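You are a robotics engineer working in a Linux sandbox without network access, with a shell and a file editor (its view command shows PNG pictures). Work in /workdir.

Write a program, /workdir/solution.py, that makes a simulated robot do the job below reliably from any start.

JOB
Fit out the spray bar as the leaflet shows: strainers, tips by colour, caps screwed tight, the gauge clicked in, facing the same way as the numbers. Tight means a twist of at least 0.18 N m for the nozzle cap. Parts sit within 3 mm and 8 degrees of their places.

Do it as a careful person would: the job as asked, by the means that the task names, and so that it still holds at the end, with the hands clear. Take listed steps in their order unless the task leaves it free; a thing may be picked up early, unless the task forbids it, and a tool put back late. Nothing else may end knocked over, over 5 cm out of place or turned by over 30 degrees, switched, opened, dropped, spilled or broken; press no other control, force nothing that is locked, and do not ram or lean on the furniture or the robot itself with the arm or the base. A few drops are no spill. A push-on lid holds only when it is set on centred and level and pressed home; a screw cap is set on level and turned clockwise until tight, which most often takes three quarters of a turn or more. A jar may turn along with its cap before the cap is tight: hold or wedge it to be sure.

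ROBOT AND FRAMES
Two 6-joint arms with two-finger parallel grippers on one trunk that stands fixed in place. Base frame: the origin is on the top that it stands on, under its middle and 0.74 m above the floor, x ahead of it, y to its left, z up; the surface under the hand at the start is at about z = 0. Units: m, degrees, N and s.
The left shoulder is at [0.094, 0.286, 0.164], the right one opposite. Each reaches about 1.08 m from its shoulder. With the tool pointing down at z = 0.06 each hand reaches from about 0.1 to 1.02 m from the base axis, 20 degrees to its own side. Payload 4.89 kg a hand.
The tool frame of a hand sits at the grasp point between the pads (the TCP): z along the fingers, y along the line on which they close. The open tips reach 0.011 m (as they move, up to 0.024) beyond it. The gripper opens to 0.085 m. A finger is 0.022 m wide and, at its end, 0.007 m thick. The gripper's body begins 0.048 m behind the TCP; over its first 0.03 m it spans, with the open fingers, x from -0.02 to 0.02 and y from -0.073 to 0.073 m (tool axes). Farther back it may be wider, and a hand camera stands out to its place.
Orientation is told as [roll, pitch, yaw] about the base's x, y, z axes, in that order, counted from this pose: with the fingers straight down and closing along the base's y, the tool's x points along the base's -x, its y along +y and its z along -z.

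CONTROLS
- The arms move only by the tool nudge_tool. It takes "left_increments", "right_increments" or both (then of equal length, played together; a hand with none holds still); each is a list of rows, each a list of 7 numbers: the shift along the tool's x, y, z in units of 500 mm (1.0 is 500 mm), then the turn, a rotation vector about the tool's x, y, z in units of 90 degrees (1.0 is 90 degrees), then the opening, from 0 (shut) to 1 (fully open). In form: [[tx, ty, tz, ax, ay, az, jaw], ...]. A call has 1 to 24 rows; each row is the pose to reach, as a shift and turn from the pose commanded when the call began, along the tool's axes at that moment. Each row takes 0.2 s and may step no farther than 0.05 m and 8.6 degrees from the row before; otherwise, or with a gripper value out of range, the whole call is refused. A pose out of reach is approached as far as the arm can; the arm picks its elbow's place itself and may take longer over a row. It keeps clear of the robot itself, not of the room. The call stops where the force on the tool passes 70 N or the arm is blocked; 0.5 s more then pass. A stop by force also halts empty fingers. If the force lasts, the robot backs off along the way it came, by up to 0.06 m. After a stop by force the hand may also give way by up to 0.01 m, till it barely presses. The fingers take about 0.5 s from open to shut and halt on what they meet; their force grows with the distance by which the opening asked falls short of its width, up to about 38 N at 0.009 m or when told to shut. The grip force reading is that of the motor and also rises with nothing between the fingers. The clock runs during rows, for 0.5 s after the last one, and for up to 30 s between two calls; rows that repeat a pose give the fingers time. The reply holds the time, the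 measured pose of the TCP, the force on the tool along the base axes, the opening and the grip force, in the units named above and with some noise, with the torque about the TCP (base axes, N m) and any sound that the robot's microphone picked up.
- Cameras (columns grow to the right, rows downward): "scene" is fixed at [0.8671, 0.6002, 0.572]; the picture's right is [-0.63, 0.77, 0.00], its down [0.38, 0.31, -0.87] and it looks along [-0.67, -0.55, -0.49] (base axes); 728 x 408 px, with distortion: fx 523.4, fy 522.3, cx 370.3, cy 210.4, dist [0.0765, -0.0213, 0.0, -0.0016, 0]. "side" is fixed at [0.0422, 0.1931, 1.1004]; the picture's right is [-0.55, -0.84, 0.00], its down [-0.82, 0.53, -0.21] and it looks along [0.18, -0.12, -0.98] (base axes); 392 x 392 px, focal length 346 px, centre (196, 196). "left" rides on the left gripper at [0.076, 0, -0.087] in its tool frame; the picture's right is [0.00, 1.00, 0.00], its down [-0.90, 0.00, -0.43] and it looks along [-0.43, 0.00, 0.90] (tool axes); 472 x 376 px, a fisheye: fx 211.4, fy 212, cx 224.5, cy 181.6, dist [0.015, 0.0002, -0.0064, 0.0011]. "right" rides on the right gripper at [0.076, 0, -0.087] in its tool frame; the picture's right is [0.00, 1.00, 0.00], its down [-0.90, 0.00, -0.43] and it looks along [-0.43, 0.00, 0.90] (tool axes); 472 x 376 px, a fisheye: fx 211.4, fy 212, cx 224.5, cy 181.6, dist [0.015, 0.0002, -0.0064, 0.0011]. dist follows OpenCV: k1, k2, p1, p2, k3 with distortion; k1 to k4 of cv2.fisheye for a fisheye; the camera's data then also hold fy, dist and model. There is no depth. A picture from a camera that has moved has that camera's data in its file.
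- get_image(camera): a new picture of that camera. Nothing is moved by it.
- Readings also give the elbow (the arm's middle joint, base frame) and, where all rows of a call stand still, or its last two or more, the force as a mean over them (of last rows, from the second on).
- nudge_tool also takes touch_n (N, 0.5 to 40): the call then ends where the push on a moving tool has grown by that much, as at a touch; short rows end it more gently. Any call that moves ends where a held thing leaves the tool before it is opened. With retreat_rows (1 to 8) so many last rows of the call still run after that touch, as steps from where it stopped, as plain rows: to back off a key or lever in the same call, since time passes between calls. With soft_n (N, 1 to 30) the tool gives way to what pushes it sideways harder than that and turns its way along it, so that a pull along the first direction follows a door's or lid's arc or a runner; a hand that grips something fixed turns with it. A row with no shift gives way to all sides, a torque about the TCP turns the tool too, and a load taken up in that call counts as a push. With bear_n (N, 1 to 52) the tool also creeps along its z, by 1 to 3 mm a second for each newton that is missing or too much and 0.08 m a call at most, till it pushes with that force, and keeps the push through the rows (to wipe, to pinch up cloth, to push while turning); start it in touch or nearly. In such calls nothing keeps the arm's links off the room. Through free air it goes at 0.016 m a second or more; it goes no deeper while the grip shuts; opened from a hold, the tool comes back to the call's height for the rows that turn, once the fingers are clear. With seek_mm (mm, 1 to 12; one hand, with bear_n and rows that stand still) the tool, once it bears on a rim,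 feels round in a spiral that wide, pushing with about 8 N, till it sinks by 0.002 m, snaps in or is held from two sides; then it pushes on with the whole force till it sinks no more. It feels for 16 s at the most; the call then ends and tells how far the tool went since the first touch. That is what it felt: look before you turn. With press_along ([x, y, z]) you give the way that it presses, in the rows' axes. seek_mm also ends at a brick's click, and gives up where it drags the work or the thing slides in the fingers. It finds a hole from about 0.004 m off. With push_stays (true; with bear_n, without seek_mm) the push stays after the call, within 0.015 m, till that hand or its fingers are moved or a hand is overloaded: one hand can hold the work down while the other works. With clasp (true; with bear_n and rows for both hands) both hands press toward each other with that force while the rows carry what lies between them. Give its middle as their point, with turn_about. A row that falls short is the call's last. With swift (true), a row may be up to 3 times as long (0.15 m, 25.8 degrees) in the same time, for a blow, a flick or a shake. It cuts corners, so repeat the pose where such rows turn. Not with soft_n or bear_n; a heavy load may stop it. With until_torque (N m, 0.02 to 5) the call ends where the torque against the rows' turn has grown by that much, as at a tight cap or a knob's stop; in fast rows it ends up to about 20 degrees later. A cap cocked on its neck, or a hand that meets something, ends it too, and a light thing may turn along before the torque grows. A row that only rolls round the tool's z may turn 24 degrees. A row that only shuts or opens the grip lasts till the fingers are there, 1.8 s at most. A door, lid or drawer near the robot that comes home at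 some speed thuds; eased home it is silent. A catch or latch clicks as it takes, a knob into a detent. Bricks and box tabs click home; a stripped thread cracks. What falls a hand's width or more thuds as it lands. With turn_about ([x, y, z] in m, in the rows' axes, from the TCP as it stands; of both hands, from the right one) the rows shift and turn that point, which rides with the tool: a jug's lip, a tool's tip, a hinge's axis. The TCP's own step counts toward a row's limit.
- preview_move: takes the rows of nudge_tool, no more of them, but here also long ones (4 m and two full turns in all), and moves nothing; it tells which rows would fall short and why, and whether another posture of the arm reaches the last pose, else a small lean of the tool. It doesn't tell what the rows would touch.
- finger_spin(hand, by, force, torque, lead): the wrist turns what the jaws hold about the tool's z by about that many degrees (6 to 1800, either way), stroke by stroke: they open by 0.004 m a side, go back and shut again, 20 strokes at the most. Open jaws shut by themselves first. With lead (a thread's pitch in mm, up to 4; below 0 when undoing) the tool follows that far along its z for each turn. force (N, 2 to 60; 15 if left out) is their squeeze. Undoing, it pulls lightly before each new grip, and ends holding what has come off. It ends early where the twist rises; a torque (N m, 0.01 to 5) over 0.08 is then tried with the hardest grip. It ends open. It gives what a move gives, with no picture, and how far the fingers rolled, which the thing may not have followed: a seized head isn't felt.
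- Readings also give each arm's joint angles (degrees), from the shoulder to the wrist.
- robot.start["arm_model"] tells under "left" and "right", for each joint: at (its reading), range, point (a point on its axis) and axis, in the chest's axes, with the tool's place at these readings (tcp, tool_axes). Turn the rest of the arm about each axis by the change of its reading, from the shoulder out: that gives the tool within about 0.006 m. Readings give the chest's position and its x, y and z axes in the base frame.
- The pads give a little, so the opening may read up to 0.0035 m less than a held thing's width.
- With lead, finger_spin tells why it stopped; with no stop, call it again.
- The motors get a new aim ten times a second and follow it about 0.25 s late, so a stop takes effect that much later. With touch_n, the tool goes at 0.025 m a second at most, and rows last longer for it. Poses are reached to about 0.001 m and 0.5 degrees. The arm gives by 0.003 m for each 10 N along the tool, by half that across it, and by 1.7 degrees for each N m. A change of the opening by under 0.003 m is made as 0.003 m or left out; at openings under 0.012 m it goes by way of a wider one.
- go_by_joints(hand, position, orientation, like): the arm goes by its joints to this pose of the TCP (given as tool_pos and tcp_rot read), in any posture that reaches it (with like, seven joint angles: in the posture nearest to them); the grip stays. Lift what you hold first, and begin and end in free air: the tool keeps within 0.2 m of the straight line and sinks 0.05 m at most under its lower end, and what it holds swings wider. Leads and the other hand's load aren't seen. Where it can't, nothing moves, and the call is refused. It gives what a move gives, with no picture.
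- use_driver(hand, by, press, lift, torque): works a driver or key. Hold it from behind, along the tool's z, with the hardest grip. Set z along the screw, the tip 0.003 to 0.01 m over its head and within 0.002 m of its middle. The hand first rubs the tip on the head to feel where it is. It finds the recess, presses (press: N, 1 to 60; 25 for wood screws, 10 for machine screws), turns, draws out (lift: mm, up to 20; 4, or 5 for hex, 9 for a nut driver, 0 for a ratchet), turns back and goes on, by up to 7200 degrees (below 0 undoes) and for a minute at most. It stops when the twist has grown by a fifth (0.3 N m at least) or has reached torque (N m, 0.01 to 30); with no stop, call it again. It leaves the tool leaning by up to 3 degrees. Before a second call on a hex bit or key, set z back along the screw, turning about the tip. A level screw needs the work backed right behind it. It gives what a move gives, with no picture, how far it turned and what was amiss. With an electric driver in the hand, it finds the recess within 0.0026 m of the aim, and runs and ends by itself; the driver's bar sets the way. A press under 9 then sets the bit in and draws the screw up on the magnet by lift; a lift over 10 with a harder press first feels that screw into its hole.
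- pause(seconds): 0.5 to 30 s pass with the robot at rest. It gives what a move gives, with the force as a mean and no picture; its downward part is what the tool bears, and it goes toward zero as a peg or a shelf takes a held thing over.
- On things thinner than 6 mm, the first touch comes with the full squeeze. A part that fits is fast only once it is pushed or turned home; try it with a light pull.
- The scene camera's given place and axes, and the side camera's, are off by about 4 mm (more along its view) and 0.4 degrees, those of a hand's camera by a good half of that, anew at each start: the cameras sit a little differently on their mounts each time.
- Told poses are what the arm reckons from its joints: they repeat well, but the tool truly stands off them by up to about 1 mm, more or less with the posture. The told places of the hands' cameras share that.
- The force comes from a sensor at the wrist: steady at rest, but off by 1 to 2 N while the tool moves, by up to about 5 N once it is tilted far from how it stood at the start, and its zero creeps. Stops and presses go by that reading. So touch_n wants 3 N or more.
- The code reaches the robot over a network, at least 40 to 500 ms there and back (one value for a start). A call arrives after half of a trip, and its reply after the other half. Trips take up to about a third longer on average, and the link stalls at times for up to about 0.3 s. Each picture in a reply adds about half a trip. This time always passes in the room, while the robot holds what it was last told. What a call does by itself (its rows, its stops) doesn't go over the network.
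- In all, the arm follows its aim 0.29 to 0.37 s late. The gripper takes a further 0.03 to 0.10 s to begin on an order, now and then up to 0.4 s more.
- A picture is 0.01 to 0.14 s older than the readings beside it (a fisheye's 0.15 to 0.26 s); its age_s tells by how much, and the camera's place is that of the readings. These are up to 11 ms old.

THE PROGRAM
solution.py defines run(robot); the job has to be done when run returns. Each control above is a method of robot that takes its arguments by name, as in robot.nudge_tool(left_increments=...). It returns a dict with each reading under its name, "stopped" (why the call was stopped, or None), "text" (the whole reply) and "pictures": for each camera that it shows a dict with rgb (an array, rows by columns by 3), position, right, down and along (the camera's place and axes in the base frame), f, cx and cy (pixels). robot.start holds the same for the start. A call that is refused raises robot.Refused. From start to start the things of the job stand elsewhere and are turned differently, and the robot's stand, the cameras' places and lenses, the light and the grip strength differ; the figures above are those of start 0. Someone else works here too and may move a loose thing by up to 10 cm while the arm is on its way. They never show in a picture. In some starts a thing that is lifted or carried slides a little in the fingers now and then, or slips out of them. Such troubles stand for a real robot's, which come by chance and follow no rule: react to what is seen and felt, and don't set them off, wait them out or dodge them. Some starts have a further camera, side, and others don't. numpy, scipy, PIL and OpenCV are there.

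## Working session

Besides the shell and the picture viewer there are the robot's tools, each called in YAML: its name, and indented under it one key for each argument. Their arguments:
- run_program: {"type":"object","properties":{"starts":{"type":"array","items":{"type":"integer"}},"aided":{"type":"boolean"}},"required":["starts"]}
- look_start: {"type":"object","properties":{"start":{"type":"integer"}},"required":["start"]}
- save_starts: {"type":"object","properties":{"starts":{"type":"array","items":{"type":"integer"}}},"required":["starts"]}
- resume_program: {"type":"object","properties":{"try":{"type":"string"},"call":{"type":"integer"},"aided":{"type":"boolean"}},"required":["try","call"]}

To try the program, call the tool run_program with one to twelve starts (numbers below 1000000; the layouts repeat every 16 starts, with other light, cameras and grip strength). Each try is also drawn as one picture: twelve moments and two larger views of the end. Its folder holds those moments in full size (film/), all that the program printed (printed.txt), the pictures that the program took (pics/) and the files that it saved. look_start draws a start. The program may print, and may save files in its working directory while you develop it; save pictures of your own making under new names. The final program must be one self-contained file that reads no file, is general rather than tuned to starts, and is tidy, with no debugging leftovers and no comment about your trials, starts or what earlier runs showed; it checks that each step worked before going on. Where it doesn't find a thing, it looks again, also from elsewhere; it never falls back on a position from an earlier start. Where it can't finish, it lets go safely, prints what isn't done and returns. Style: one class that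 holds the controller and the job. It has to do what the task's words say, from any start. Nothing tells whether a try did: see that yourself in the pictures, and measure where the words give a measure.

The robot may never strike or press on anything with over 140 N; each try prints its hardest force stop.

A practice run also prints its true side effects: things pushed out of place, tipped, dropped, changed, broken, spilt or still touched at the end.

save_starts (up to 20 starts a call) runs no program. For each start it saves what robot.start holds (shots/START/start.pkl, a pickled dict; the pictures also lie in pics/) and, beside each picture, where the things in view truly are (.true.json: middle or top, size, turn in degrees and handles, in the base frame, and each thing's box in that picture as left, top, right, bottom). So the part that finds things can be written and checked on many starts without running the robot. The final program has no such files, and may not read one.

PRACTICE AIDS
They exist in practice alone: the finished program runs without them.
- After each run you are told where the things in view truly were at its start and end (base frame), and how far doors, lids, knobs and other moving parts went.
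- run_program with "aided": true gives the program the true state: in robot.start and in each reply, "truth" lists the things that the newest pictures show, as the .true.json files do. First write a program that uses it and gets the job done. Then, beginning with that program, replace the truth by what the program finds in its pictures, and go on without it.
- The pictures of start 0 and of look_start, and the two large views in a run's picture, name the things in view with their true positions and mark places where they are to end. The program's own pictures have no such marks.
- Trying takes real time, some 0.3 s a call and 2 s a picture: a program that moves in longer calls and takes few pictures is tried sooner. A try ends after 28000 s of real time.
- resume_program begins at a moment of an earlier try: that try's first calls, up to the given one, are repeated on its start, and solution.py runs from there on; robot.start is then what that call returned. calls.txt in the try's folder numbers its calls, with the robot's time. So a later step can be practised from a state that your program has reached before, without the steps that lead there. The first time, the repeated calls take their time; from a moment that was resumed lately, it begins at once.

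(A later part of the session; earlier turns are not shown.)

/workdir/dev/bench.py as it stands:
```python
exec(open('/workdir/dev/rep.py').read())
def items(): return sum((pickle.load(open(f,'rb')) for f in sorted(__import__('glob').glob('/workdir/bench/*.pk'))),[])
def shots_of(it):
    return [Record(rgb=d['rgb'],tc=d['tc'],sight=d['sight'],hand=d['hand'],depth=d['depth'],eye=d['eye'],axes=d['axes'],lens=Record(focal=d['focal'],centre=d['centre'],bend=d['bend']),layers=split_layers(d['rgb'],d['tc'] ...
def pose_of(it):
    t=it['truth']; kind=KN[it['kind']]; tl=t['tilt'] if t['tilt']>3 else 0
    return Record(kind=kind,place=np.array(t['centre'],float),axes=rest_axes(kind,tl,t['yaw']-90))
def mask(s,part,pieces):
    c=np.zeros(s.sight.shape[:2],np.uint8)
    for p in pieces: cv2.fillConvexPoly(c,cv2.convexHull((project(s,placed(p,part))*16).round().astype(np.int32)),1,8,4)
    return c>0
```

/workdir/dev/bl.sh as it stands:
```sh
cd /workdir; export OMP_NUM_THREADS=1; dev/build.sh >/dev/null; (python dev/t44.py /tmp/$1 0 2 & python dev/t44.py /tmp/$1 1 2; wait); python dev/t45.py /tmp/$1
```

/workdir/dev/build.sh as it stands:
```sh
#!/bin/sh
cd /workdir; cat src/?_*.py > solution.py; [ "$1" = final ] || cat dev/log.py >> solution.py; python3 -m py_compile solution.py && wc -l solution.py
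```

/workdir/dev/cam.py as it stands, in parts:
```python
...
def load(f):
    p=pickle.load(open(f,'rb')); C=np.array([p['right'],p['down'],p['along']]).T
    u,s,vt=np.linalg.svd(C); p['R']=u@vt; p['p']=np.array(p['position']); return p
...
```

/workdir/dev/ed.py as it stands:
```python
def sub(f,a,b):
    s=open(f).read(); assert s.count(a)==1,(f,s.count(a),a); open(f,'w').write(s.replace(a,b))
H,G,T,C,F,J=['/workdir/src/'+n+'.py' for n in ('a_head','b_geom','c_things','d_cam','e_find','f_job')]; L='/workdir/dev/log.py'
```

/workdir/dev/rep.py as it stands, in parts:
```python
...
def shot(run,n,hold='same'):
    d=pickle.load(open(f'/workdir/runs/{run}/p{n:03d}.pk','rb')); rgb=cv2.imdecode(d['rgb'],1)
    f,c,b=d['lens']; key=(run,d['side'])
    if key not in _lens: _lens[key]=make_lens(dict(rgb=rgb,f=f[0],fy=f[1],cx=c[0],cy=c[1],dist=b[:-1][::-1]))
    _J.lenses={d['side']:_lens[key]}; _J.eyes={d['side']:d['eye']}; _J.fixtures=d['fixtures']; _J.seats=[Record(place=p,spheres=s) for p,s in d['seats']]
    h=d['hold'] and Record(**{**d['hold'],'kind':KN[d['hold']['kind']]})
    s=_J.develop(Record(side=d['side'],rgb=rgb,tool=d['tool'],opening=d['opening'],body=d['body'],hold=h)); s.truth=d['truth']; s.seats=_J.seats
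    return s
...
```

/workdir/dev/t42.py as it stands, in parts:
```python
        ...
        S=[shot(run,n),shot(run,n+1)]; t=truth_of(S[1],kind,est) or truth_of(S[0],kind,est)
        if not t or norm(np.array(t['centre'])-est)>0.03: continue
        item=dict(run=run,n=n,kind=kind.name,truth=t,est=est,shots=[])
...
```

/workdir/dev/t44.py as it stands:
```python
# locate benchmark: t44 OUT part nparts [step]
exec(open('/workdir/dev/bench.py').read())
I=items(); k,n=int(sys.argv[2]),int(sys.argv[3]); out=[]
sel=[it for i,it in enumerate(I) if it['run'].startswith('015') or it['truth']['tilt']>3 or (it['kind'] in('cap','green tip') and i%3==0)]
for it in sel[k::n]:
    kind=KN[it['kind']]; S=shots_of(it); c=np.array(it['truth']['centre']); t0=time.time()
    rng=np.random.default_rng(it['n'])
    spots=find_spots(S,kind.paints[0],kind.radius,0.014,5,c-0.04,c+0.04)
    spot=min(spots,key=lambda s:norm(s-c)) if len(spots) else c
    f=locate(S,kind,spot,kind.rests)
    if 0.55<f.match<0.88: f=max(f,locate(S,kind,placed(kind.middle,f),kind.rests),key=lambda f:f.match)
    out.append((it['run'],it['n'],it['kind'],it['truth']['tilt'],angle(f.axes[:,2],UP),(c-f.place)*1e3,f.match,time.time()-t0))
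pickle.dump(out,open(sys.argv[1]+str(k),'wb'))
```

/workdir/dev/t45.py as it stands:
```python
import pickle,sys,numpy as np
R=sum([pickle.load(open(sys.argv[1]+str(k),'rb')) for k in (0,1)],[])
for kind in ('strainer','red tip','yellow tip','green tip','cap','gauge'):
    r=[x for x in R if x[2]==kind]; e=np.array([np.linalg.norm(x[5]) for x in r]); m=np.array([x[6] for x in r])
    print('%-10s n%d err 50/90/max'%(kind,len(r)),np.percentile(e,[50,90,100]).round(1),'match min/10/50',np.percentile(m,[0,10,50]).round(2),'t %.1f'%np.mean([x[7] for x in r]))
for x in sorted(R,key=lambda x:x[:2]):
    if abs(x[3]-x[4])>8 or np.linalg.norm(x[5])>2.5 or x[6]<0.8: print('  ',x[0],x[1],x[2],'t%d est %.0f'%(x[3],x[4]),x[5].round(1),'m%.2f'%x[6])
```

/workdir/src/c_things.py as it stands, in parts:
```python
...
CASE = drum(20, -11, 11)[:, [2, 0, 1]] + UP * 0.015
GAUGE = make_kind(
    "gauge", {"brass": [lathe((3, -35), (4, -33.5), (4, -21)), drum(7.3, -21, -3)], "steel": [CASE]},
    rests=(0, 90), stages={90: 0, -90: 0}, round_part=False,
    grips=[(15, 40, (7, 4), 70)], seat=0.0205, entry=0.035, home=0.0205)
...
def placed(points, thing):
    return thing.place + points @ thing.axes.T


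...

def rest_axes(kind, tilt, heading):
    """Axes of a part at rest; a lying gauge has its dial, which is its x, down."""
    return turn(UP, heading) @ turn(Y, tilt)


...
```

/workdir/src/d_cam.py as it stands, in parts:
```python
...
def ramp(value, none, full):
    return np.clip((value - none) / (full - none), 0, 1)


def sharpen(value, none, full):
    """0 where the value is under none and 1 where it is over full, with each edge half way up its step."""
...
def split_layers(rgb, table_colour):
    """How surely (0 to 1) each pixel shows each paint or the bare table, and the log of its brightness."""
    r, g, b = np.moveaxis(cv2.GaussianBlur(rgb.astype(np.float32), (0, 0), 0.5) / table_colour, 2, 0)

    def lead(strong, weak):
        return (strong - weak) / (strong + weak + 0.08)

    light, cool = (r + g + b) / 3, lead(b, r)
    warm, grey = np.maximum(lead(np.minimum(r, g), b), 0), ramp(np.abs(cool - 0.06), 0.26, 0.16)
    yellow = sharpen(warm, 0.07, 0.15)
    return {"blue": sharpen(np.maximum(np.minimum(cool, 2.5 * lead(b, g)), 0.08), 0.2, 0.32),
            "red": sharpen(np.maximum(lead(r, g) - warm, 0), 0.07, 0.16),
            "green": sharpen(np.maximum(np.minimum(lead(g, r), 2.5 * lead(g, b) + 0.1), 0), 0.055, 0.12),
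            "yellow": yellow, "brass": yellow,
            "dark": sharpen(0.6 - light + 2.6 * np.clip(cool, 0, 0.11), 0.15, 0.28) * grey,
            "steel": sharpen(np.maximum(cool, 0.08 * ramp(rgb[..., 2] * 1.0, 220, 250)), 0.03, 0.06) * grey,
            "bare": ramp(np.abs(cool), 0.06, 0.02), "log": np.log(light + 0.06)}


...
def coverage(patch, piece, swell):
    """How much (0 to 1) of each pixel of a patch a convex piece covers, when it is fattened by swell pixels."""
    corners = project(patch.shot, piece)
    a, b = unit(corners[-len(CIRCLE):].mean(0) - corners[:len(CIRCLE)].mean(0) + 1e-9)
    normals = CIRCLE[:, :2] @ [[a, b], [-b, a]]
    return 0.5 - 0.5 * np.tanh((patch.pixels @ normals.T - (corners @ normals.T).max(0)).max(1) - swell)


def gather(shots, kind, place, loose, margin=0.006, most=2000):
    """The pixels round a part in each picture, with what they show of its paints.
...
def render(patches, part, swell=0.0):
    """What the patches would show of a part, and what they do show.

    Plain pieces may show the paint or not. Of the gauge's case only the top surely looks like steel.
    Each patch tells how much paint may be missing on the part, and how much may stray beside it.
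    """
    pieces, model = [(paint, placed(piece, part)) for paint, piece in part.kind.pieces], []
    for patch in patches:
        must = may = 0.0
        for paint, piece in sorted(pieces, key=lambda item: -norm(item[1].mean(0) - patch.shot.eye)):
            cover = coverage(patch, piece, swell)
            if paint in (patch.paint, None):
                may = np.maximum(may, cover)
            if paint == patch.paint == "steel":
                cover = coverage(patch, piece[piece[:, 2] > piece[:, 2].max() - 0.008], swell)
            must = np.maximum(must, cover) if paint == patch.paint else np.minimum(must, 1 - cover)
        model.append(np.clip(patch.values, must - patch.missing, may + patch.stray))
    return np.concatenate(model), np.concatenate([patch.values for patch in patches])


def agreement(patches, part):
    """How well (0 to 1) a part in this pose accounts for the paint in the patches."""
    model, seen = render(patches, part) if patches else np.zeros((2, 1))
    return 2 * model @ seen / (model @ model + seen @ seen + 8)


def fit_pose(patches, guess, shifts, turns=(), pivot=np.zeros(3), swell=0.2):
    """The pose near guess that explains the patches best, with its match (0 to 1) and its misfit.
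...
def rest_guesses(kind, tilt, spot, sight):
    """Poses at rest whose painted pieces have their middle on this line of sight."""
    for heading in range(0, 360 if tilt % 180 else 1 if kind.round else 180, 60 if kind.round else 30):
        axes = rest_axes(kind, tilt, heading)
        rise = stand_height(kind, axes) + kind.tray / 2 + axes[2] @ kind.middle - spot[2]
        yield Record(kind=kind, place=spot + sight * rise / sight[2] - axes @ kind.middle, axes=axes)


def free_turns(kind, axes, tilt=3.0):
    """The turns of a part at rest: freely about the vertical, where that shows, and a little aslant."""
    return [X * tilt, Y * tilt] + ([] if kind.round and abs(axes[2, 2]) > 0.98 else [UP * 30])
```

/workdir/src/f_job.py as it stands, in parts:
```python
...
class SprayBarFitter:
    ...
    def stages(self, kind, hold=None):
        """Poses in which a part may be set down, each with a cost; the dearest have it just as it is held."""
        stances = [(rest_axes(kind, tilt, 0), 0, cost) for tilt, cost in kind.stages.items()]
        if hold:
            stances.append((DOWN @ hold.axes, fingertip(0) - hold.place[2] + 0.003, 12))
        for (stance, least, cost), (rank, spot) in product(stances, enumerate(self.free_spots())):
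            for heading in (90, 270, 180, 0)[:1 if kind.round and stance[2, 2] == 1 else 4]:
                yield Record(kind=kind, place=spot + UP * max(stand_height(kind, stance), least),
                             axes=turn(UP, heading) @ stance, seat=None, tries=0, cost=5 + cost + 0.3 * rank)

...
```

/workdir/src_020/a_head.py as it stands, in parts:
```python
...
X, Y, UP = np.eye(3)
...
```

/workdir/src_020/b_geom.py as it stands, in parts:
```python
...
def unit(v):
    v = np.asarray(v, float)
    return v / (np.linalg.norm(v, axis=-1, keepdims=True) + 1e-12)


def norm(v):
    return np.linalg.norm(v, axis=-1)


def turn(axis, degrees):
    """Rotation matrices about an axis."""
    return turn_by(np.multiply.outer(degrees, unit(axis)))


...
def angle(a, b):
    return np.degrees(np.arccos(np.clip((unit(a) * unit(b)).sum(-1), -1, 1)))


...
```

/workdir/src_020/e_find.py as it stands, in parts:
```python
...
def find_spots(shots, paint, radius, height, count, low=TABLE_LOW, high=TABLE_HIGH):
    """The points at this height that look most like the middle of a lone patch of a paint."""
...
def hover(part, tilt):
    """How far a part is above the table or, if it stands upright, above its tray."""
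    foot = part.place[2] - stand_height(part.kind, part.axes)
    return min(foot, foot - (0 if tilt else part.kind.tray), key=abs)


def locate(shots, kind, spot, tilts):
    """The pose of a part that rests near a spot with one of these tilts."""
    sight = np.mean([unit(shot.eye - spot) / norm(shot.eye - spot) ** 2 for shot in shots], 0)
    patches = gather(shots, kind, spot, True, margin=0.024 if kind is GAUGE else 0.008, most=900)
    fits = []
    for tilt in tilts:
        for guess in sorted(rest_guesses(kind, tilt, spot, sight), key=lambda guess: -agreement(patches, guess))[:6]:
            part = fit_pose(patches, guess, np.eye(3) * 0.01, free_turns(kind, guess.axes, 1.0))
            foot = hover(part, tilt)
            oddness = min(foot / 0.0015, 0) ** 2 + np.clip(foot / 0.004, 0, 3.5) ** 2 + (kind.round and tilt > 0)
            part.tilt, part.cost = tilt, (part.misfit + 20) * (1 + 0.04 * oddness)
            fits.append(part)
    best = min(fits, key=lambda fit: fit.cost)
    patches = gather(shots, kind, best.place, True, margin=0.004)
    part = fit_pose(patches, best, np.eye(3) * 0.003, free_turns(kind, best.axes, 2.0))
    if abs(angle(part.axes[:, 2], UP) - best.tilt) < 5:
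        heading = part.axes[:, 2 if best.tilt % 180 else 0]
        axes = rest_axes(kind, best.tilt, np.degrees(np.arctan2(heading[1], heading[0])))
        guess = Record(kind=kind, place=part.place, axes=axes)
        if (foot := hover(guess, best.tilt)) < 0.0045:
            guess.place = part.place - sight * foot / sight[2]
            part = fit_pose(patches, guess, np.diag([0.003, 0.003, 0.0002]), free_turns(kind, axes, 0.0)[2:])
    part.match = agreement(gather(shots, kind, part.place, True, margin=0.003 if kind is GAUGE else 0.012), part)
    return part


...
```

View /workdir/v/a.png

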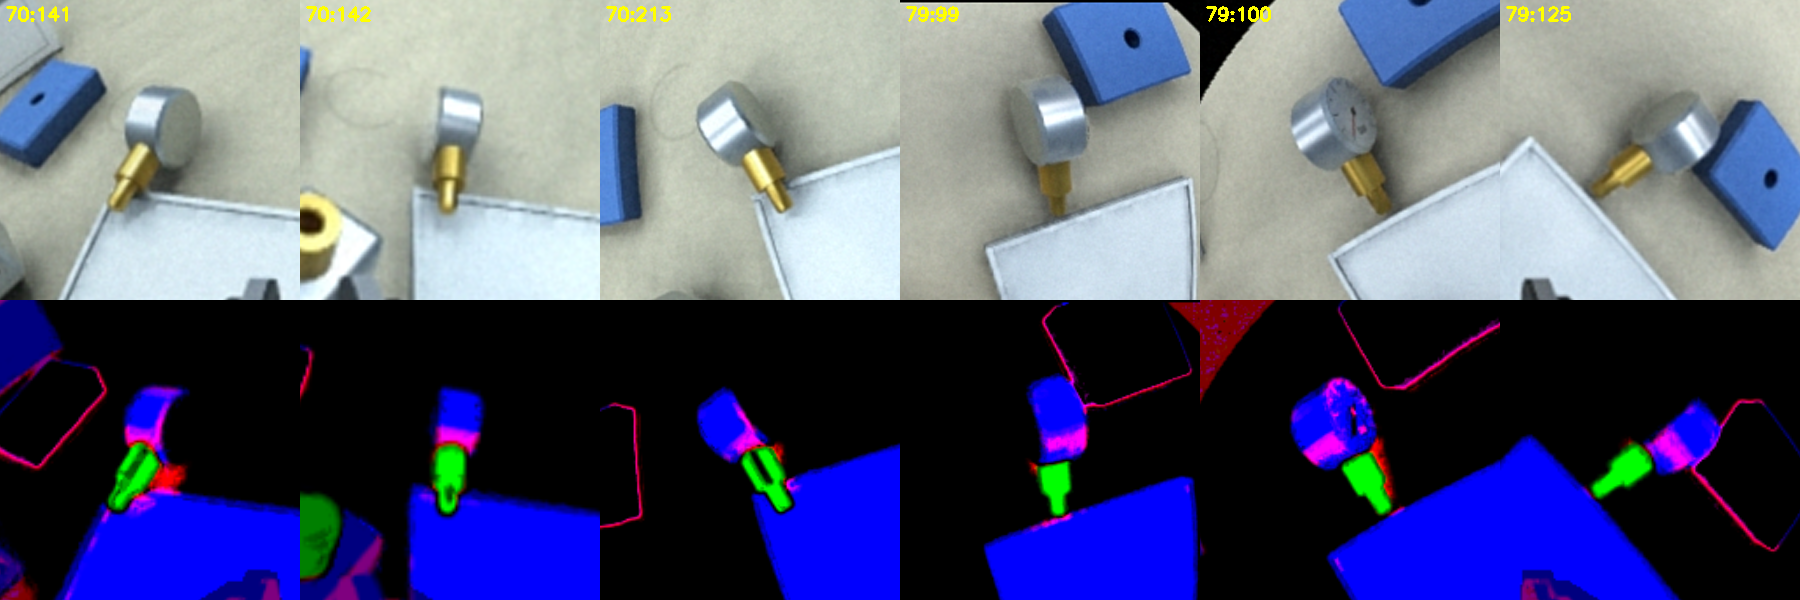

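```bash
cd /workdir && export OMP_NUM_THREADS=1; cp -r src src_022; python dev/t42.py bench/e.pk $(cd runs; ls -d 022_*) ; dev/bl.sh base22
```

```text
261
strainer   n125 err 50/90/max [ 0.8  1.3 12.3] match min/10/50 [0.73 0.94 0.96] t 1.0
red tip    n89 err 50/90/max [0.7 1.2 4.5] match min/10/50 [0.94 0.95 0.97] t 1.2
yellow tip n67 err 50/90/max [0.9 1.6 2.5] match min/10/50 [0.94 0.95 0.97] t 1.3
green tip  n109 err 50/90/max [0.8 1.3 2.7] match min/10/50 [0.89 0.94 0.96] t 1.2
cap        n158 err 50/90/max [ 0.8  3.7 16.5] match min/10/50 [0.61 0.9  0.98] t 0.3
gauge      n52 err 50/90/max [ 1.1  2.8 52.8] match min/10/50 [0.67 0.96 0.98] t 2.9
   013_start23 105 cap t0 est 0 [ 1.2  1.2 -7.4] m0.99
   013_start23 141 cap t0 est 0 [ 0.5  0.1 -7.3] m0.99
   013_start23 147 cap t90 est 92 [ 1.1 -1.4 -4. ] m0.99
   013_start25 77 gauge t90 est 90 [-2.3  2.4  0.1] m0.95
   013_start27 37 red tip t41 est 0 [-0.2 -2.7 -1. ] m0.96
   013_start27 57 green tip t41 est 0 [-2.2 -1.2 -1. ] m0.94
   014_start32 97 cap t90 est 90 [-1.   1.9 -3.3] m0.84
   014_start32 99 cap t90 est 0 [2.7 0.9 3.2] m0.89
   014_start32 101 cap t90 est 0 [1.7 1.1 3.5] m0.81
   014_start32 103 cap t97 est 90 [-1.6  2.1 -2.3] m0.82
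   014_start32 105 cap t97 est 90 [-2.7  1.4 -2. ] m0.91
   014_start32 111 cap t90 est 87 [-14.3  -2.5  -7.9] m0.77
   014_start32 113 cap t90 est 87 [-10.3  -4.4 -10.3] m0.82
   014_start32 149 cap t90 est 90 [-8.  -5.  -9.2] m0.81
   014_start36 61 red tip t40 est 108 [ 1.  -0.7  1.9] m0.94
   014_start36 63 red tip t40 est 108 [-1.3 -1.6  2.1] m0.94
   014_start38 23 strainer t38 est 0 [7.9 0.2 1.1] m0.98
   014_start43 99 gauge t90 est 90 [0.7 2.5 0.1] m0.98
   015_start50 83 gauge t90 est 90 [-2.6  2.1  0.1] m0.97
   015_start50 87 gauge t90 est 90 [-2.4  2.   0.1] m0.97
   020_start76 110 gauge t90 est 90 [0.6 2.8 0.1] m0.96
   020_start77 77 gauge t90 est 90 [0.3 3.2 0.2] m0.97
   022_start70 91 cap t180 est 0 [ 0.8 -0.  -0.1] m0.89
   022_start70 99 cap t180 est 0 [ 0.7 -0.1 -0.2] m0.93
   022_start70 101 cap t180 est 0 [-0.5 -1.   0.2] m0.97
   022_start70 113 cap t180 est 0 [ 1.1  0.6 -0.1] m0.93
   022_start70 121 cap t180 est 0 [ 0.2 -0.3  0.2] m0.92
   022_start70 123 cap t180 est 0 [-1.1 -1.4  0.3] m0.97
   022_start70 225 gauge t88 est 102 [ 38.6 -33.8  12.5] m0.67
   022_start75 23 strainer t80 est 80 [ 9.3 -8.   0.3] m0.73
   022_start75 83 red tip t40 est 41 [-4.  -2.1 -0.7] m0.95
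   022_start90 85 cap t95 est 0 [ 6.2  3.7 -0.6] m0.80
   022_start90 87 cap t95 est 83 [ 2.2 -0.9 -6.2] m0.73
   022_start90 89 cap t95 est 5 [ 4.5  2.7 -3.8] m0.70
   022_start90 107 cap t90 est 0 [ 6.4  6.5 -0.6] m0.75
   022_start90 109 cap t90 est 82 [ 2.7 -1.2 -5.9] m0.73
   022_start90 111 cap t90 est 90 [ 5.2 -1.9  0.5] m0.69
   022_start90 127 cap t90 est 3 [ 9.4  5.7 -6.5] m0.61
```

```bash
cd /workdir && export OMP_NUM_THREADS=1; cat > /tmp/e1.py <<'EOF'
exec(open('dev/ed.py').read())
sub(T,'''    rests=(0, 90), stages={90: 0, -90: 0}, round_part=False,''','''    rests=(0, 90, 78), stages={90: 0, -90: 0}, round_part=False,''')
sub(T,'''def rest_axes(kind, tilt, heading):
    """Axes of a part at rest; a lying gauge has its dial, which is its x, down."""
    return turn(UP, heading) @ turn(Y, tilt)''','''def rest_axes(tilt, heading):
    """Axes of a part at rest. A lying gauge has its dial, which is its x, down; a leaning one is on its rim."""
    return turn(UP, heading) @ turn(Y, tilt) @ turn(UP, 90 * (tilt % 90 > 0))''')
sub(C,'rest_axes(kind, tilt, heading)','rest_axes(tilt, heading)')
sub(F,'rest_axes(kind, best.tilt,','rest_axes(best.tilt,')
sub(J,'rest_axes(kind, tilt, 0)','rest_axes(tilt, 0)')
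sub(C,'''    Plain pieces may show the paint or not. Of the gauge's case only the top surely looks like steel.
    Each patch tells how much paint may be missing on the part, and how much may stray beside it.
    """
    pieces, model = [(paint, placed(piece, part)) for paint, piece in part.kind.pieces], []
    for patch in patches:
        must = may = 0.0
''','''    Plain pieces may show the paint or not. Of the gauge's case only the top surely looks like steel,
    and as trays do so too, steel counts only close by. Each patch tells how much paint may be missing
    on the part, and how much may stray beside it.
    """
    pieces, model, seen = [(paint, placed(piece, part)) for paint, piece in part.kind.pieces], [], []
    for patch in patches:
        must, may, values = 0.0, 0.0, patch.values
''')
sub(C,'''            if paint == patch.paint == "steel":
''','''            if paint == patch.paint == "steel":
                values = values * coverage(patch, piece, 8)
''')
sub(C,'''        model.append(np.clip(patch.values, must - patch.missing, may + patch.stray))
    return np.concatenate(model), np.concatenate([patch.values for patch in patches])''','''        model.append(np.clip(values, must - patch.missing, may + patch.stray))
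        seen.append(values)
    return np.concatenate(model), np.concatenate(seen)''')
EOF
python /tmp/e1.py; sed -i 's/rest_axes(kind,/rest_axes(/' dev/*.py; grep -n "rest_axes" dev/*.py src/*.py | cut -c1-150; dev/build.sh
sed -e 's/>0.03: continue/>0.07 or kind is not GAUGE: continue/' dev/t42.py > /tmp/t42g.py; mkdir -p benchg; python /tmp/t42g.py benchg/g.pk 022_start70 022_start79
cat > dev/t56.py <<'EOF'
# gauge-only benchmark: t56 part nparts
exec(open('/workdir/dev/bench.py').read())
I=pickle.load(open('/workdir/benchg/g.pk','rb'))+[it for it in items() if it['kind']=='gauge']
for it in I[int(sys.argv[1])::int(sys.argv[2])]:
    kind=GAUGE; S=shots_of(it); c=np.array(it['truth']['centre']); t0=time.time()
    spots=find_spots(S,kind.paints[0],kind.radius,0.014,5,c-0.04,c+0.04)
    spot=min(spots,key=lambda s:norm(s-c)) if len(spots) else c
    f=locate(S,kind,spot,kind.rests)
    if 0.55<f.match<0.88: f=max(f,locate(S,kind,placed(kind.middle,f),kind.rests),key=lambda f:f.match)
    print(it['run'],it['n'],'t%d y%d est t%.0f xz%.2f'%(it['truth']['tilt'],it['truth']['yaw'],angle(f.axes[:,2],UP),f.axes[2,0]),((c-f.place)*1e3).round(1),'e%.1f m%.2f %.1fs'%(norm(c-f.place)*1e3,f.match,time.time()-t0))
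EOF
(python dev/t56.py 0 2 > /tmp/g0 & python dev/t56.py 1 2 > /tmp/g1; wait); sort /tmp/g0 /tmp/g1
```

```text
dev/bench.py:7:    return Record(kind=kind,place=np.array(t['centre'],float),axes=rest_axes(tl,t['yaw']-90))
dev/dry.py:24:            h=np.degrees(np.arctan2(q.axes[1,2],q.axes[0,2])); p.axes=rest_axes(p.kind,p.tilt,h)
dev/t18.py:7:    s=shot(run,n); ax=rest_axes(STRAINER,80,-46)
dev/t19.py:10:        D.append((run,n,[shot(run,n),shot(run,n+1)],Record(kind=STRAINER,place=np.array(m[1].split(),float)*MM,axes=rest_axes(STRAINER,8
dev/t23.py:17:        for p in J.rate('left',Record(kind=kind,place=np.array(spot)*MM,axes=rest_axes(tilt,hd)),H):
dev/t41.py:6:    true=Record(kind=kind,place=np.array(t['centre']),axes=rest_axes(tl,t['yaw']-90))
dev/t47.py:16:    ax=rest_axes(STRAINER,tl,hd); part=Record(kind=STRAINER,place=np.array([x,0.094,stand_height(STRAINER,ax)]),axes=ax); J.loose.append
dev/t49.py:19:    t=d['tool']; part=Record(kind=TIPS['yellow'],place=np.array([.405,-.06,.0114]),axes=rest_axes(TIPS['yellow'],41,270)); J.loose=[part
dev/t53.py:8:        ax=rest_axes(tl,hd); p=np.array([bar[0]+rng.uniform(-.075,.075),bar[1]+rng.uniform(-.06,.38),stand_height(kind,ax)])
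dev/t54.py:6:    ax=rest_axes(K,tl,hd); part=Record(kind=K,place=np.array([bar[0]+x*MM,bar[1]+y*MM,stand_height(K,ax)]),axes=ax,tries=0); J.loose=[par
src/c_things.py:83:def rest_axes(tilt, heading):
src/d_cam.py:199:        axes = rest_axes(tilt, heading)
src/e_find.py:62:        axes = rest_axes(best.tilt, np.degrees(np.arctan2(heading[1], heading[0])))
src/f_job.py:246:        stances = [(rest_axes(tilt, 0), 0, cost) for tilt, cost in kind.stages.items()]
1564 solution.py
28
013_start17 85 t90 y169 est t90 xz-1.00 [-0.4 -1.1  0. ] e1.2 m0.98 4.9s
013_start19 77 t0 y92 est t0 xz0.00 [0.1 0.4 0. ] e0.4 m0.95 4.6s
013_start25 77 t90 y29 est t90 xz-1.00 [-2.3  2.4  0.1] e3.3 m0.95 4.4s
013_start27 93 t90 y-39 est t0 xz0.00 [-12.9 -14.7 -24. ] e31.0 m0.77 9.0s
013_start29 77 t90 y-23 est t90 xz-1.00 [0.5 2.1 0.1] e2.1 m0.98 5.0s
013_start30 79 t90 y-36 est t90 xz-1.00 [0.2 2.  0.1] e2.0 m0.98 5.8s
014_start35 109 t0 y92 est t0 xz0.00 [0.9 1.1 0. ] e1.4 m0.98 6.0s
014_start36 171 t90 y117 est t90 xz-1.00 [-0.3  0.8  0.1] e0.8 m0.99 4.3s
014_start37 93 t90 y125 est t90 xz-1.00 [-0.1  0.4  0. ] e0.4 m0.99 4.3s
014_start40 85 t90 y99 est t90 xz-1.00 [0.1 0.7 0. ] e0.8 m0.99 5.8s
014_start42 89 t90 y42 est t90 xz-1.00 [-0.4  0.2  0.1] e0.4 m0.98 5.1s
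014_start43 99 t90 y-39 est t90 xz-1.00 [0.7 2.5 0.1] e2.6 m0.98 5.5s
014_start44 113 t90 y-15 est t90 xz-1.00 [0.  2.4 0.1] e2.4 m0.98 5.7s
014_start47 123 t90 y32 est t90 xz-1.00 [0.8 0.9 0.1] e1.2 m0.98 4.6s
015_start49 79 t90 y169 est t90 xz-1.00 [0.1 0.6 0. ] e0.6 m0.98 5.8s
015_start50 83 t90 y16 est t90 xz-1.00 [-2.6  2.1  0.1] e3.3 m0.97 3.9s
015_start50 85 t90 y16 est t90 xz-1.00 [-0.9  0.2 -0. ] e0.9 m0.98 5.0s
015_start50 87 t90 y16 est t90 xz-1.00 [-2.5  2.   0.1] e3.2 m0.97 4.4s
015_start51 77 t0 y92 est t0 xz0.00 [ 0.1 -0.4  0.1] e0.5 m0.97 3.7s
015_start52 81 t90 y117 est t90 xz-1.00 [-1.7  0.2  0.1] e1.7 m0.98 4.8s
015_start53 105 t90 y125 est t90 xz-1.00 [-1.   0.2  0.1] e1.1 m0.98 4.1s
015_start54 79 t90 y144 est t90 xz-1.00 [ 0.9 -0.2  0.1] e0.9 m0.95 6.0s
015_start55 89 t90 y-90 est t90 xz-1.00 [-0.2 -0.5  0.1] e0.5 m0.99 3.9s
015_start55 91 t90 y180 est t90 xz-1.00 [-1.1  0.1  0.1] e1.1 m0.98 5.5s
015_start56 77 t90 y99 est t90 xz-1.00 [0.1 0.8 0.1] e0.8 m0.98 5.2s
015_start59 88 t90 y-39 est t90 xz-1.00 [1.  1.2 0.1] e1.5 m0.96 4.7s
015_start62 79 t90 y-36 est t90 xz-1.00 [1.6 1.9 0. ] e2.4 m0.98 4.4s
015_start63 77 t90 y32 est t90 xz-1.00 [0.5 1.6 0.1] e1.7 m0.98 4.3s
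020_start64 81 t90 y140 est t90 xz-1.00 [-0.4  0.2  0.1] e0.5 m0.97 5.5s
020_start65 77 t90 y169 est t90 xz-1.00 [1.2 0.5 0.1] e1.3 m0.98 5.0s
020_start66 83 t90 y16 est t90 xz-1.00 [-0.4  2.2  0.2] e2.2 m0.96 3.8s
020_start67 81 t0 y92 est t0 xz0.00 [-0.9  0.3  0. ] e1.0 m0.97 5.6s
020_start69 77 t90 y125 est t90 xz-1.00 [-0.2  0.2  0. ] e0.3 m0.98 5.2s
020_start69 83 t90 y107 est t90 xz-1.00 [-0.1  0.6  0. ] e0.6 m0.98 4.0s
020_start71 91 t90 y-90 est t90 xz-1.00 [0.6 0.9 0. ] e1.1 m0.98 4.0s
020_start71 93 t90 y-1 est t90 xz-1.00 [0.2 0.3 0. ] e0.4 m0.98 4.9s
020_start73 81 t90 y29 est t90 xz-1.00 [-1.7  1.6  0.2] e2.3 m0.96 5.0s
020_start74 77 t90 y42 est t90 xz-1.00 [-0.3  0.   0.1] e0.3 m0.98 4.8s
020_start74 81 t90 y180 est t90 xz-1.00 [ 1.5 -1.5  0.2] e2.1 m0.96 4.8s
020_start74 85 t90 y-160 est t90 xz-1.00 [ 0.6 -1.3  0.2] e1.4 m0.97 4.2s
020_start76 110 t90 y-15 est t90 xz-1.00 [0.7 2.4 0.2] e2.5 m0.97 6.4s
020_start77 77 t90 y-23 est t90 xz-1.00 [0.3 3.2 0.2] e3.2 m0.97 5.9s
020_start78 91 t90 y-36 est t90 xz-1.00 [0.2 0.4 0. ] e0.4 m0.99 4.7s
022_start70 135 t90 y144 est t90 xz-1.00 [1.3 0.6 0.1] e1.5 m0.95 3.9s
022_start70 135 t90 y144 est t90 xz-1.00 [1.3 0.6 0.1] e1.5 m0.95 4.1s
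022_start70 141 t88 y117 est t85 xz-0.02 [ 0.4 -0.5 -0.8] e1.0 m0.94 5.2s
022_start70 147 t88 y117 est t85 xz-0.02 [ 0.2 -0.1 -0.6] e0.6 m0.94 4.6s
022_start70 149 t88 y117 est t83 xz0.02 [0.6 1.1 0.9] e1.5 m0.92 5.5s
022_start70 161 t88 y117 est t84 xz-0.04 [ 0.9  0.1 -0.4] e1.0 m0.94 6.1s
022_start70 173 t88 y117 est t81 xz-0.04 [ 0.2 -0.1 -2.1] e2.1 m0.88 5.4s
022_start70 185 t88 y117 est t83 xz-0.04 [-0.1  0.1 -2.3] e2.3 m0.97 6.8s
022_start70 187 t88 y117 est t86 xz0.03 [0.3 1.2 1. ] e1.6 m0.97 4.6s
022_start70 199 t88 y117 est t78 xz-0.00 [ 0.9 -0.1  2.9] e3.0 m0.90 5.1s
022_start70 211 t88 y117 est t86 xz-0.01 [ 1.1  0.4 -0.4] e1.2 m0.96 4.9s
022_start70 213 t88 y136 est t78 xz-0.00 [1.2 0.1 2.9] e3.2 m0.90 3.8s
022_start70 225 t88 y136 est t84 xz0.00 [-1.2  0.5 -0.4] e1.3 m0.88 8.9s
022_start70 225 t88 y136 est t84 xz0.00 [-1.2  0.5 -0.4] e1.3 m0.88 9.2s
022_start72 101 t90 y-179 est t90 xz-1.00 [-0.  -0.4  0.1] e0.5 m0.97 6.1s
022_start72 99 t90 y99 est t90 xz-1.00 [0.1 0.6 0.1] e0.6 m0.98 6.3s
022_start75 131 t90 y-39 est t90 xz-1.00 [ 0.4 -0.3  0.1] e0.5 m0.98 5.1s
022_start79 111 t75 y-3 est t78 xz-0.00 [ 0.9 -0.3 -1.7] e2.0 m0.96 5.7s
022_start79 113 t75 y-3 est t78 xz-0.00 [ 0.6  0.9 -1.7] e2.0 m0.97 4.8s
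022_start79 125 t75 y-3 est t78 xz-0.00 [ 0.7 -0.  -1.7] e1.9 m0.96 6.3s
022_start79 127 t75 y-3 est t78 xz-0.00 [ 1.5  0.6 -1.7] e2.3 m0.97 6.3s
022_start79 129 t75 y-3 est t78 xz-0.00 [ 0.7 -0.2 -1.8] e1.9 m0.95 7.2s
022_start79 131 t75 y-3 est t78 xz-0.00 [ 0.  -0.3 -1.7] e1.7 m0.96 6.4s
022_start79 143 t75 y-3 est t78 xz-0.00 [ 0.1  2.6 -1.6] e3.0 m0.97 3.9s
022_start79 145 t75 y-3 est t78 xz-0.00 [ 1.9  0.3 -1.8] e2.6 m0.98 4.9s
022_start79 157 t75 y-3 est t78 xz-0.00 [ 0.3  0.9 -1.6] e1.8 m0.97 4.6s
022_start79 169 t75 y-3 est t78 xz-0.00 [ 1.9  0.8 -1.7] e2.7 m0.96 6.5s
022_start79 171 t75 y-3 est t90 xz-1.00 [0.9 1.  4.1] e4.3 m0.96 5.4s
022_start79 183 t75 y-3 est t78 xz-0.00 [-0.1  2.3 -1.6] e2.7 m0.98 4.5s
022_start79 195 t75 y-3 est t78 xz-0.00 [ 1.3 -0.6 -1.8] e2.3 m0.96 4.8s
022_start79 87 t90 y32 est t90 xz-1.00 [ 0.5  0.2 -0.1] e0.5 m0.98 4.5s
022_start79 87 t90 y32 est t90 xz-1.00 [ 0.5  0.2 -0.1] e0.5 m0.98 4.7s
022_start79 93 t75 y-3 est t78 xz-0.00 [ 0.3 -0.9 -1.7] e2.0 m0.95 5.1s
022_start79 99 t75 y-3 est t78 xz-0.00 [ 0.7  0.7 -1.5] e1.8 m0.97 4.7s
022_start80 91 t90 y140 est t90 xz-1.00 [-0.5  1.   0. ] e1.1 m0.98 3.9s
022_start80 99 t90 y-3 est t90 xz-1.00 [-0.2 -1.   0.1] e1.0 m0.97 4.6s
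022_start83 151 t0 y92 est t0 xz0.00 [ 0.  -0.4  0.1] e0.4 m0.96 4.5s
022_start84 103 t90 y117 est t90 xz-1.00 [0.5 0.8 0.1] e0.9 m0.98 3.9s
022_start85 111 t90 y125 est t90 xz-1.00 [-0.9 -0.   0.1] e0.9 m0.98 4.9s
022_start89 99 t90 y29 est t90 xz-1.00 [-0.5  0.7  0.1] e0.9 m0.98 4.9s
022_start92 83 t90 y-15 est t90 xz-1.00 [0.5 0.5 0.1] e0.7 m0.97 3.9s
```

```bash
cd /workdir && export OMP_NUM_THREADS=1; cat > /tmp/e1.py <<'EOF'
exec(open('dev/ed.py').read())
sub(C,'values = values * coverage(patch, piece, 8)','values = values * np.maximum(coverage(patch, piece, 8), 0.5)')
sub(C,'steel counts only close by.','steel counts fully only close by.')
EOF
python /tmp/e1.py; dev/build.sh; (python dev/t56.py 0 2 > /tmp/g0 & python dev/t56.py 1 2 > /tmp/g1; wait); sort /tmp/g0 /tmp/g1 | awk '{e=$(NF-2); m=$(NF-1); sub("e","",e); sub("m","",m); if (e+0>2.6 || m+0<0.9) print}'
```

```text
1564 solution.py
013_start25 77 t90 y29 est t90 xz-1.00 [-2.3  2.4  0.1] e3.3 m0.95 3.9s
013_start27 93 t90 y-39 est t0 xz0.00 [-13.  -15.1 -24. ] e31.2 m0.56 10.2s
015_start50 83 t90 y16 est t90 xz-1.00 [-2.6  2.1  0.1] e3.3 m0.97 3.7s
015_start50 87 t90 y16 est t90 xz-1.00 [-2.5  2.   0.1] e3.2 m0.97 4.0s
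020_start76 110 t90 y-15 est t90 xz-1.00 [0.6 2.8 0.1] e2.9 m0.97 8.7s
020_start77 77 t90 y-23 est t90 xz-1.00 [0.3 3.2 0.2] e3.2 m0.97 6.0s
022_start70 141 t88 y117 est t85 xz-0.01 [ 0.3 -0.5 -0.7] e0.9 m0.86 7.2s
022_start70 147 t88 y117 est t85 xz-0.01 [ 0.1 -0.2 -0.6] e0.6 m0.86 7.1s
022_start70 149 t88 y117 est t78 xz-0.00 [1.7 1.6 3.1] e3.9 m0.83 7.3s
022_start70 161 t88 y117 est t84 xz-0.04 [ 1.3  0.7 -0.3] e1.5 m0.86 7.4s
022_start70 173 t88 y117 est t81 xz-0.00 [-0.5  0.1 -1.4] e1.5 m0.79 5.8s
022_start70 185 t88 y117 est t83 xz-0.04 [ 0.   0.1 -2.3] e2.3 m0.84 11.2s
022_start70 187 t88 y117 est t86 xz0.02 [0.4 0.9 0.7] e1.3 m0.89 3.2s
022_start70 199 t88 y117 est t85 xz-0.03 [1.1 0.3 0.4] e1.2 m0.86 7.0s
022_start70 211 t88 y117 est t86 xz0.00 [ 0.7  0.  -0.6] e0.9 m0.86 8.0s
022_start70 213 t88 y136 est t84 xz0.05 [0.4 0.2 0.3] e0.5 m0.87 6.6s
022_start70 225 t88 y136 est t85 xz0.01 [-0.9  0.6  0.1] e1.1 m0.77 6.3s
022_start70 225 t88 y136 est t85 xz0.01 [-0.9  0.6  0.1] e1.1 m0.77 8.4s
022_start79 131 t75 y-3 est t90 xz-1.00 [-0.9 -1.4  4.1] e4.4 m0.92 5.2s
022_start79 143 t75 y-3 est t78 xz-0.00 [ 0.1  3.  -1.6] e3.4 m0.93 3.1s
022_start79 171 t75 y-3 est t90 xz-1.00 [0.8 0.9 4.1] e4.2 m0.95 5.1s
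```

```bash
cd /workdir && export OMP_NUM_THREADS=1; grep -A3 "p93-94" runs/013_start27/log.txt | cut -c1-150; cat > dev/t57.py <<'EOF'
# gauge candidates: t57 RUN N
exec(open('/workdir/dev/bench.py').read())
I=pickle.load(open('/workdir/benchg/g.pk','rb'))+[it for it in items() if it['kind']=='gauge']
rows=[]
for a in sys.argv[1:]:
    run,n=a.split(':'); it=[it for it in I if it['run']==run and it['n']==int(n)][0]
    kind=GAUGE; S=shots_of(it); c=np.array(it['truth']['centre'])
    spots=find_spots(S,kind.paints[0],kind.radius,0.014,5,c-0.04,c+0.04); spot=min(spots,key=lambda s:norm(s-c))
    sight = np.mean([unit(shot.eye - spot) / norm(shot.eye - spot) ** 2 for shot in S], 0)
    patches = gather(S, kind, spot, True, margin=0.024, most=900); print(a,c,spot,[len(p.pixels) for p in patches])
    for tilt in kind.rests:
        fits=[fit_pose(patches, g, np.eye(3) * 0.01, free_turns(kind, g.axes, 1.0)) for g in sorted(rest_guesses(kind, tilt, spot, sight), key=lambda guess: -agreement(patches, guess))[:6]]
        for p in sorted(fits,key=lambda p:p.misfit)[:2]: print('  ',tilt,((c-p.place)*1e3).round(1),'t%.0f xz%.2f'%(angle(p.axes[:,2],UP),p.axes[2,0]),'mis %.1f m%.2f hover %.1f'%(p.misfit,p.match,hover(p,tilt)*1e3))
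    for s in S:
        L=np.dstack([s.layers['steel'],s.layers['brass'],s.layers['dark']]); L=(L*255*np.where(np.isfinite(s.depth)|s.hand,0.5,1)[...,None]).astype(np.uint8)
        rows.append(np.vstack([cv2.resize(s.rgb[:,:,::-1],(300,300)),cv2.resize(L,(300,300))]))
cv2.imwrite('v/a.png',np.hstack(rows))
EOF
python dev/t57.py 013_start27:93 022_start79:131 022_start79:171
```

```text
 1111 c367   inspect p93-94 [[-60, 40, -104], [-60, -60, -103]]
 1111 c367   locate gauge (547.7 -311.4 11.0) t90 h-128 m0.97 TRUE-est (0.3 1.4 0.0) t90 y-39
 1111 c367   dial [-0. -0. -1.] True
 1111 c367   plan right c5.2(2.1 1.8 1.4) lean-50 w40 tilt 40>52 
013_start27:93 [ 0.548 -0.31   0.011] [ 0.562 -0.293  0.014] [848, 841, 857, 873]
   0 [-15.7 -18.5 -21.1] t0 xz0.00 mis 41.2 m0.37 hover -2.9
   0 [-15.4 -20.3 -18.7] t0 xz0.00 mis 41.3 m0.37 hover -5.3
   90 [0.1 0.4 2. ] t90 xz-1.00 mis 60.1 m0.82 hover -2.0
   90 [-16.9 -47.6  -0.7] t90 xz-1.00 mis 70.5 m0.27 hover 0.7
   78 [ 1.4  7.3 -3.1] t78 xz0.00 mis 47.0 m0.83 hover -2.9
   78 [-15.4 -42.6  -3. ] t78 xz0.00 mis 58.1 m0.31 hover -2.9
022_start79:131 [ 0.407 -0.298  0.015] [ 0.388 -0.296  0.014] [896, 896, 852, 852]
   0 [ 14.   -2.2 -19.8] t1 xz-0.02 mis 230.4 m0.09 hover -0.2
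   0 [ 13.5  -2.5 -14.9] t1 xz0.01 mis 232.5 m0.09 hover -5.2
   90 [-2.1 -0.8  5.7] t90 xz-1.00 mis 208.5 m0.23 hover -1.7
   90 [ 41.6 -14.4   3.7] t90 xz-1.00 mis 221.7 m0.77 hover 0.3
   78 [ 0.  -0.1  0.2] t78 xz0.00 mis 206.1 m0.24 hover -2.1
   78 [ 41.7 -13.7  -4. ] t78 xz-0.00 mis 226.9 m0.76 hover 2.1
022_start79:171 [ 0.407 -0.298  0.015] [ 0.388 -0.296  0.014] [817, 817, 802, 802]
   0 [  6.3  -2.6 -22.1] t1 xz-0.00 mis 241.7 m0.09 hover 2.0
   0 [ 12.   -2.1 -20. ] t2 xz-0.03 mis 247.2 m0.17 hover -0.1
   90 [1.1 1.8 4. ] t90 xz-1.00 mis 189.8 m0.37 hover -0.1
   90 [ 43.1 -12.2   5.6] t90 xz-1.00 mis 212.4 m0.78 hover -1.8
   78 [ 1.4 -0.1 -0.2] t78 xz0.00 mis 189.2 m0.37 hover -1.6
   78 [42.9 -2.6 -3.7] t78 xz-0.00 mis 206.7 m0.79 hover 1.8
```

View /workdir/v/a.png

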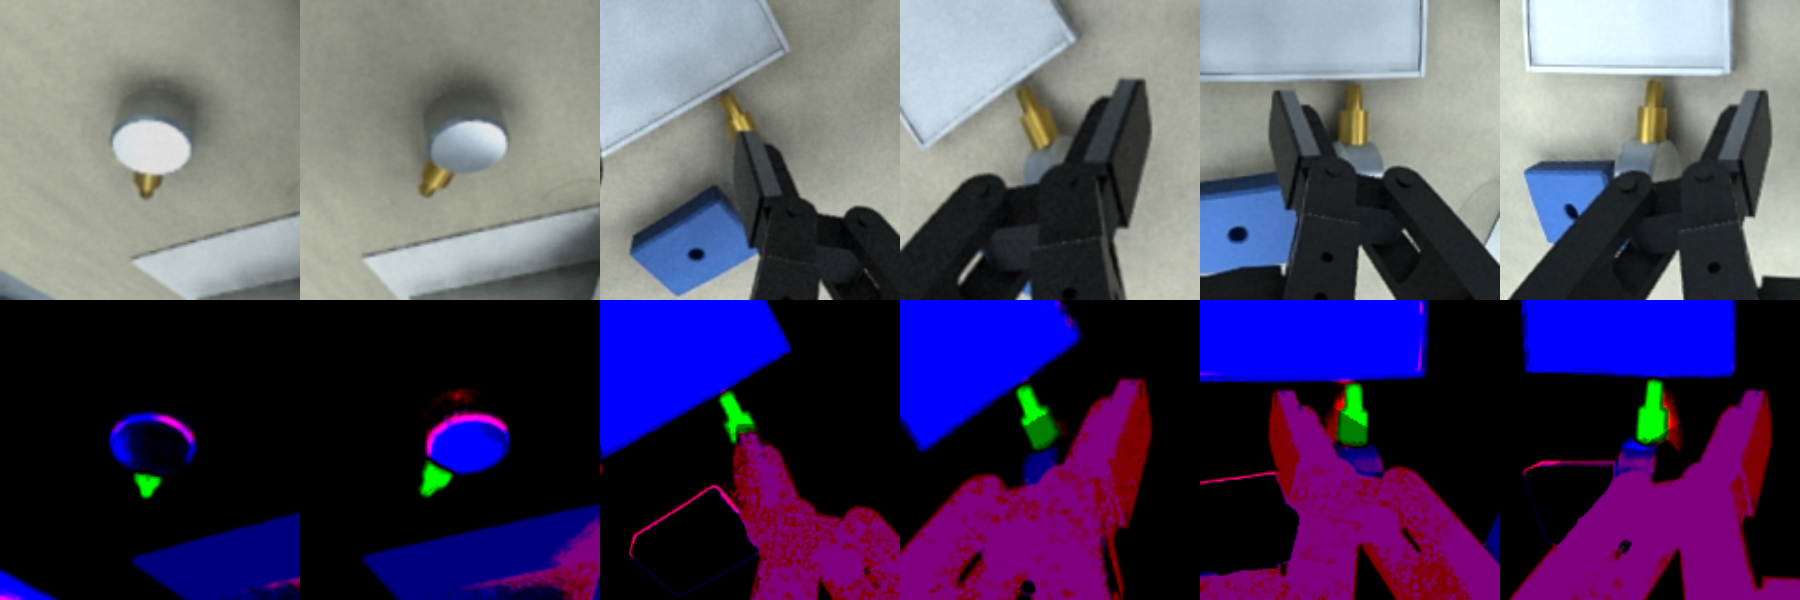

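```bash
cd /workdir && export OMP_NUM_THREADS=1; cat > /tmp/t.py <<'EOF'
exec(open('/workdir/dev/bench.py').read())
I=[it for it in items() if it['kind']=='gauge' and it['truth']['tilt']==90]
for it in I:
    P=pose_of(it)
    for k,s in enumerate(shots_of(it)):
        w=placed(CASE,P); m=mask(s,P,[CASE[w[:,2]>w[:,2].max()-0.004]]); ins=(distance_transform_edt(m)>3)&~s.hand
        if ins.sum()<30: continue
        L=s.layers['steel']; light=np.exp(s.layers['log'])-0.06
        allm=mask(s,P,[p for _,p in GAUGE.pieces]); dist=distance_transform_edt(~allm); out=(dist>3)&(dist<40)&~s.hand&np.isinf(s.depth)&(L<0.3)
        miss=1-L[ins].mean()
        if miss>0.1 or np.percentile(light[out],99.5)>1.25: print(it['run'],it['n']+k,'miss %.2f'%miss,'light',np.percentile(light[ins&(L<0.5)],[10,50,90]).round(2) if miss>0.1 else '',np.median(s.rgb[ins&(L<0.5)],0) if miss>0.1 else '',s.tc,'table light',np.percentile(light[out],[50,99.5]).round(2))
EOF
python /tmp/t.py
```

```text
015_start50 83 miss 0.03 light   [145. 149. 142.] table light [1.19 1.32]
015_start50 84 miss 0.03 light   [139. 141. 131.] table light [1.03 1.25]
015_start50 87 miss 0.03 light   [125. 129. 123.] table light [1.19 1.32]
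015_start54 79 miss 0.93 light [0.56 0.96 1.05] [148. 147. 120.] [148. 150. 134.] table light [1.06 1.2 ]
015_start54 80 miss 0.91 light [0.43 0.98 1.07] [132. 130.  93.] [129. 129. 112.] table light [1.01 1.11]
015_start55 91 miss 0.01 light   [130. 134. 124.] table light [1.11 1.28]
015_start62 79 miss 0.01 light   [161. 160. 140.] table light [1.24 1.38]
013_start27 93 miss 0.79 light [1.47 1.48 1.49] [223. 223. 224.] [153. 156. 143.] table light [1.03 1.12]
020_start66 83 miss 0.04 light   [131. 134. 127.] table light [1.17 1.3 ]
020_start66 84 miss 0.02 light   [118. 119. 106.] table light [0.99 1.26]
020_start73 82 miss 0.03 light   [126. 130. 116.] table light [0.92 1.32]
020_start74 81 miss 0.01 light   [160. 168. 158.] table light [1.03 1.27]
020_start74 85 miss 0.01 light   [150. 158. 148.] table light [1.03 1.28]
022_start70 135 miss 0.94 light [0.49 0.99 1.08] [189. 193. 136.] [182. 191. 178.] table light [0.99 1.14]
022_start70 136 miss 0.96 light [0.65 0.89 1.11] [170.5 170.  145. ] [178. 187. 177.] table light [1.1  1.22]
022_start80 99 miss 0.93 light [0.45 0.75 0.85] [126. 123. 107.] [162. 162. 148.] table light [0.85 1.08]
022_start80 100 miss 0.94 light [0.39 0.93 1.07] [142. 137. 120.] [145. 144. 132.] table light [0.97 1.16]
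```

```bash
cd /workdir && export OMP_NUM_THREADS=1; cat > /tmp/e1.py <<'EOF'
exec(open('dev/ed.py').read())
sub(C,'''    yellow = sharpen(warm, 0.07, 0.15)
''','''    yellow, glare = sharpen(warm, 0.07, 0.15), ramp(np.maximum(rgb[..., 2] / 235, light / 1.4), 0.94, 1.06)
''')
sub(C,'0.08 * ramp(rgb[..., 2] * 1.0, 220, 250)','0.08 * glare')
sub(F,'''            oddness = min(foot / 0.0015, 0) ** 2 + np.clip(foot / 0.004, 0, 3.5) ** 2 + (kind.round and tilt > 0)''',
'''            oddness = min(foot / 0.0015, 0) ** 2 + np.clip(foot / 0.004, 0, 3.5) ** 2 + (tilt % 90 > 0)''')
EOF
python /tmp/e1.py; grep -n oddness src/e_find.py
```

```text
54:            oddness = min(foot / 0.0015, 0) ** 2 + np.clip(foot / 0.004, 0, 3.5) ** 2 + (tilt % 90 > 0)
55:            part.tilt, part.cost = tilt, (part.misfit + 20) * (1 + 0.04 * oddness)
```

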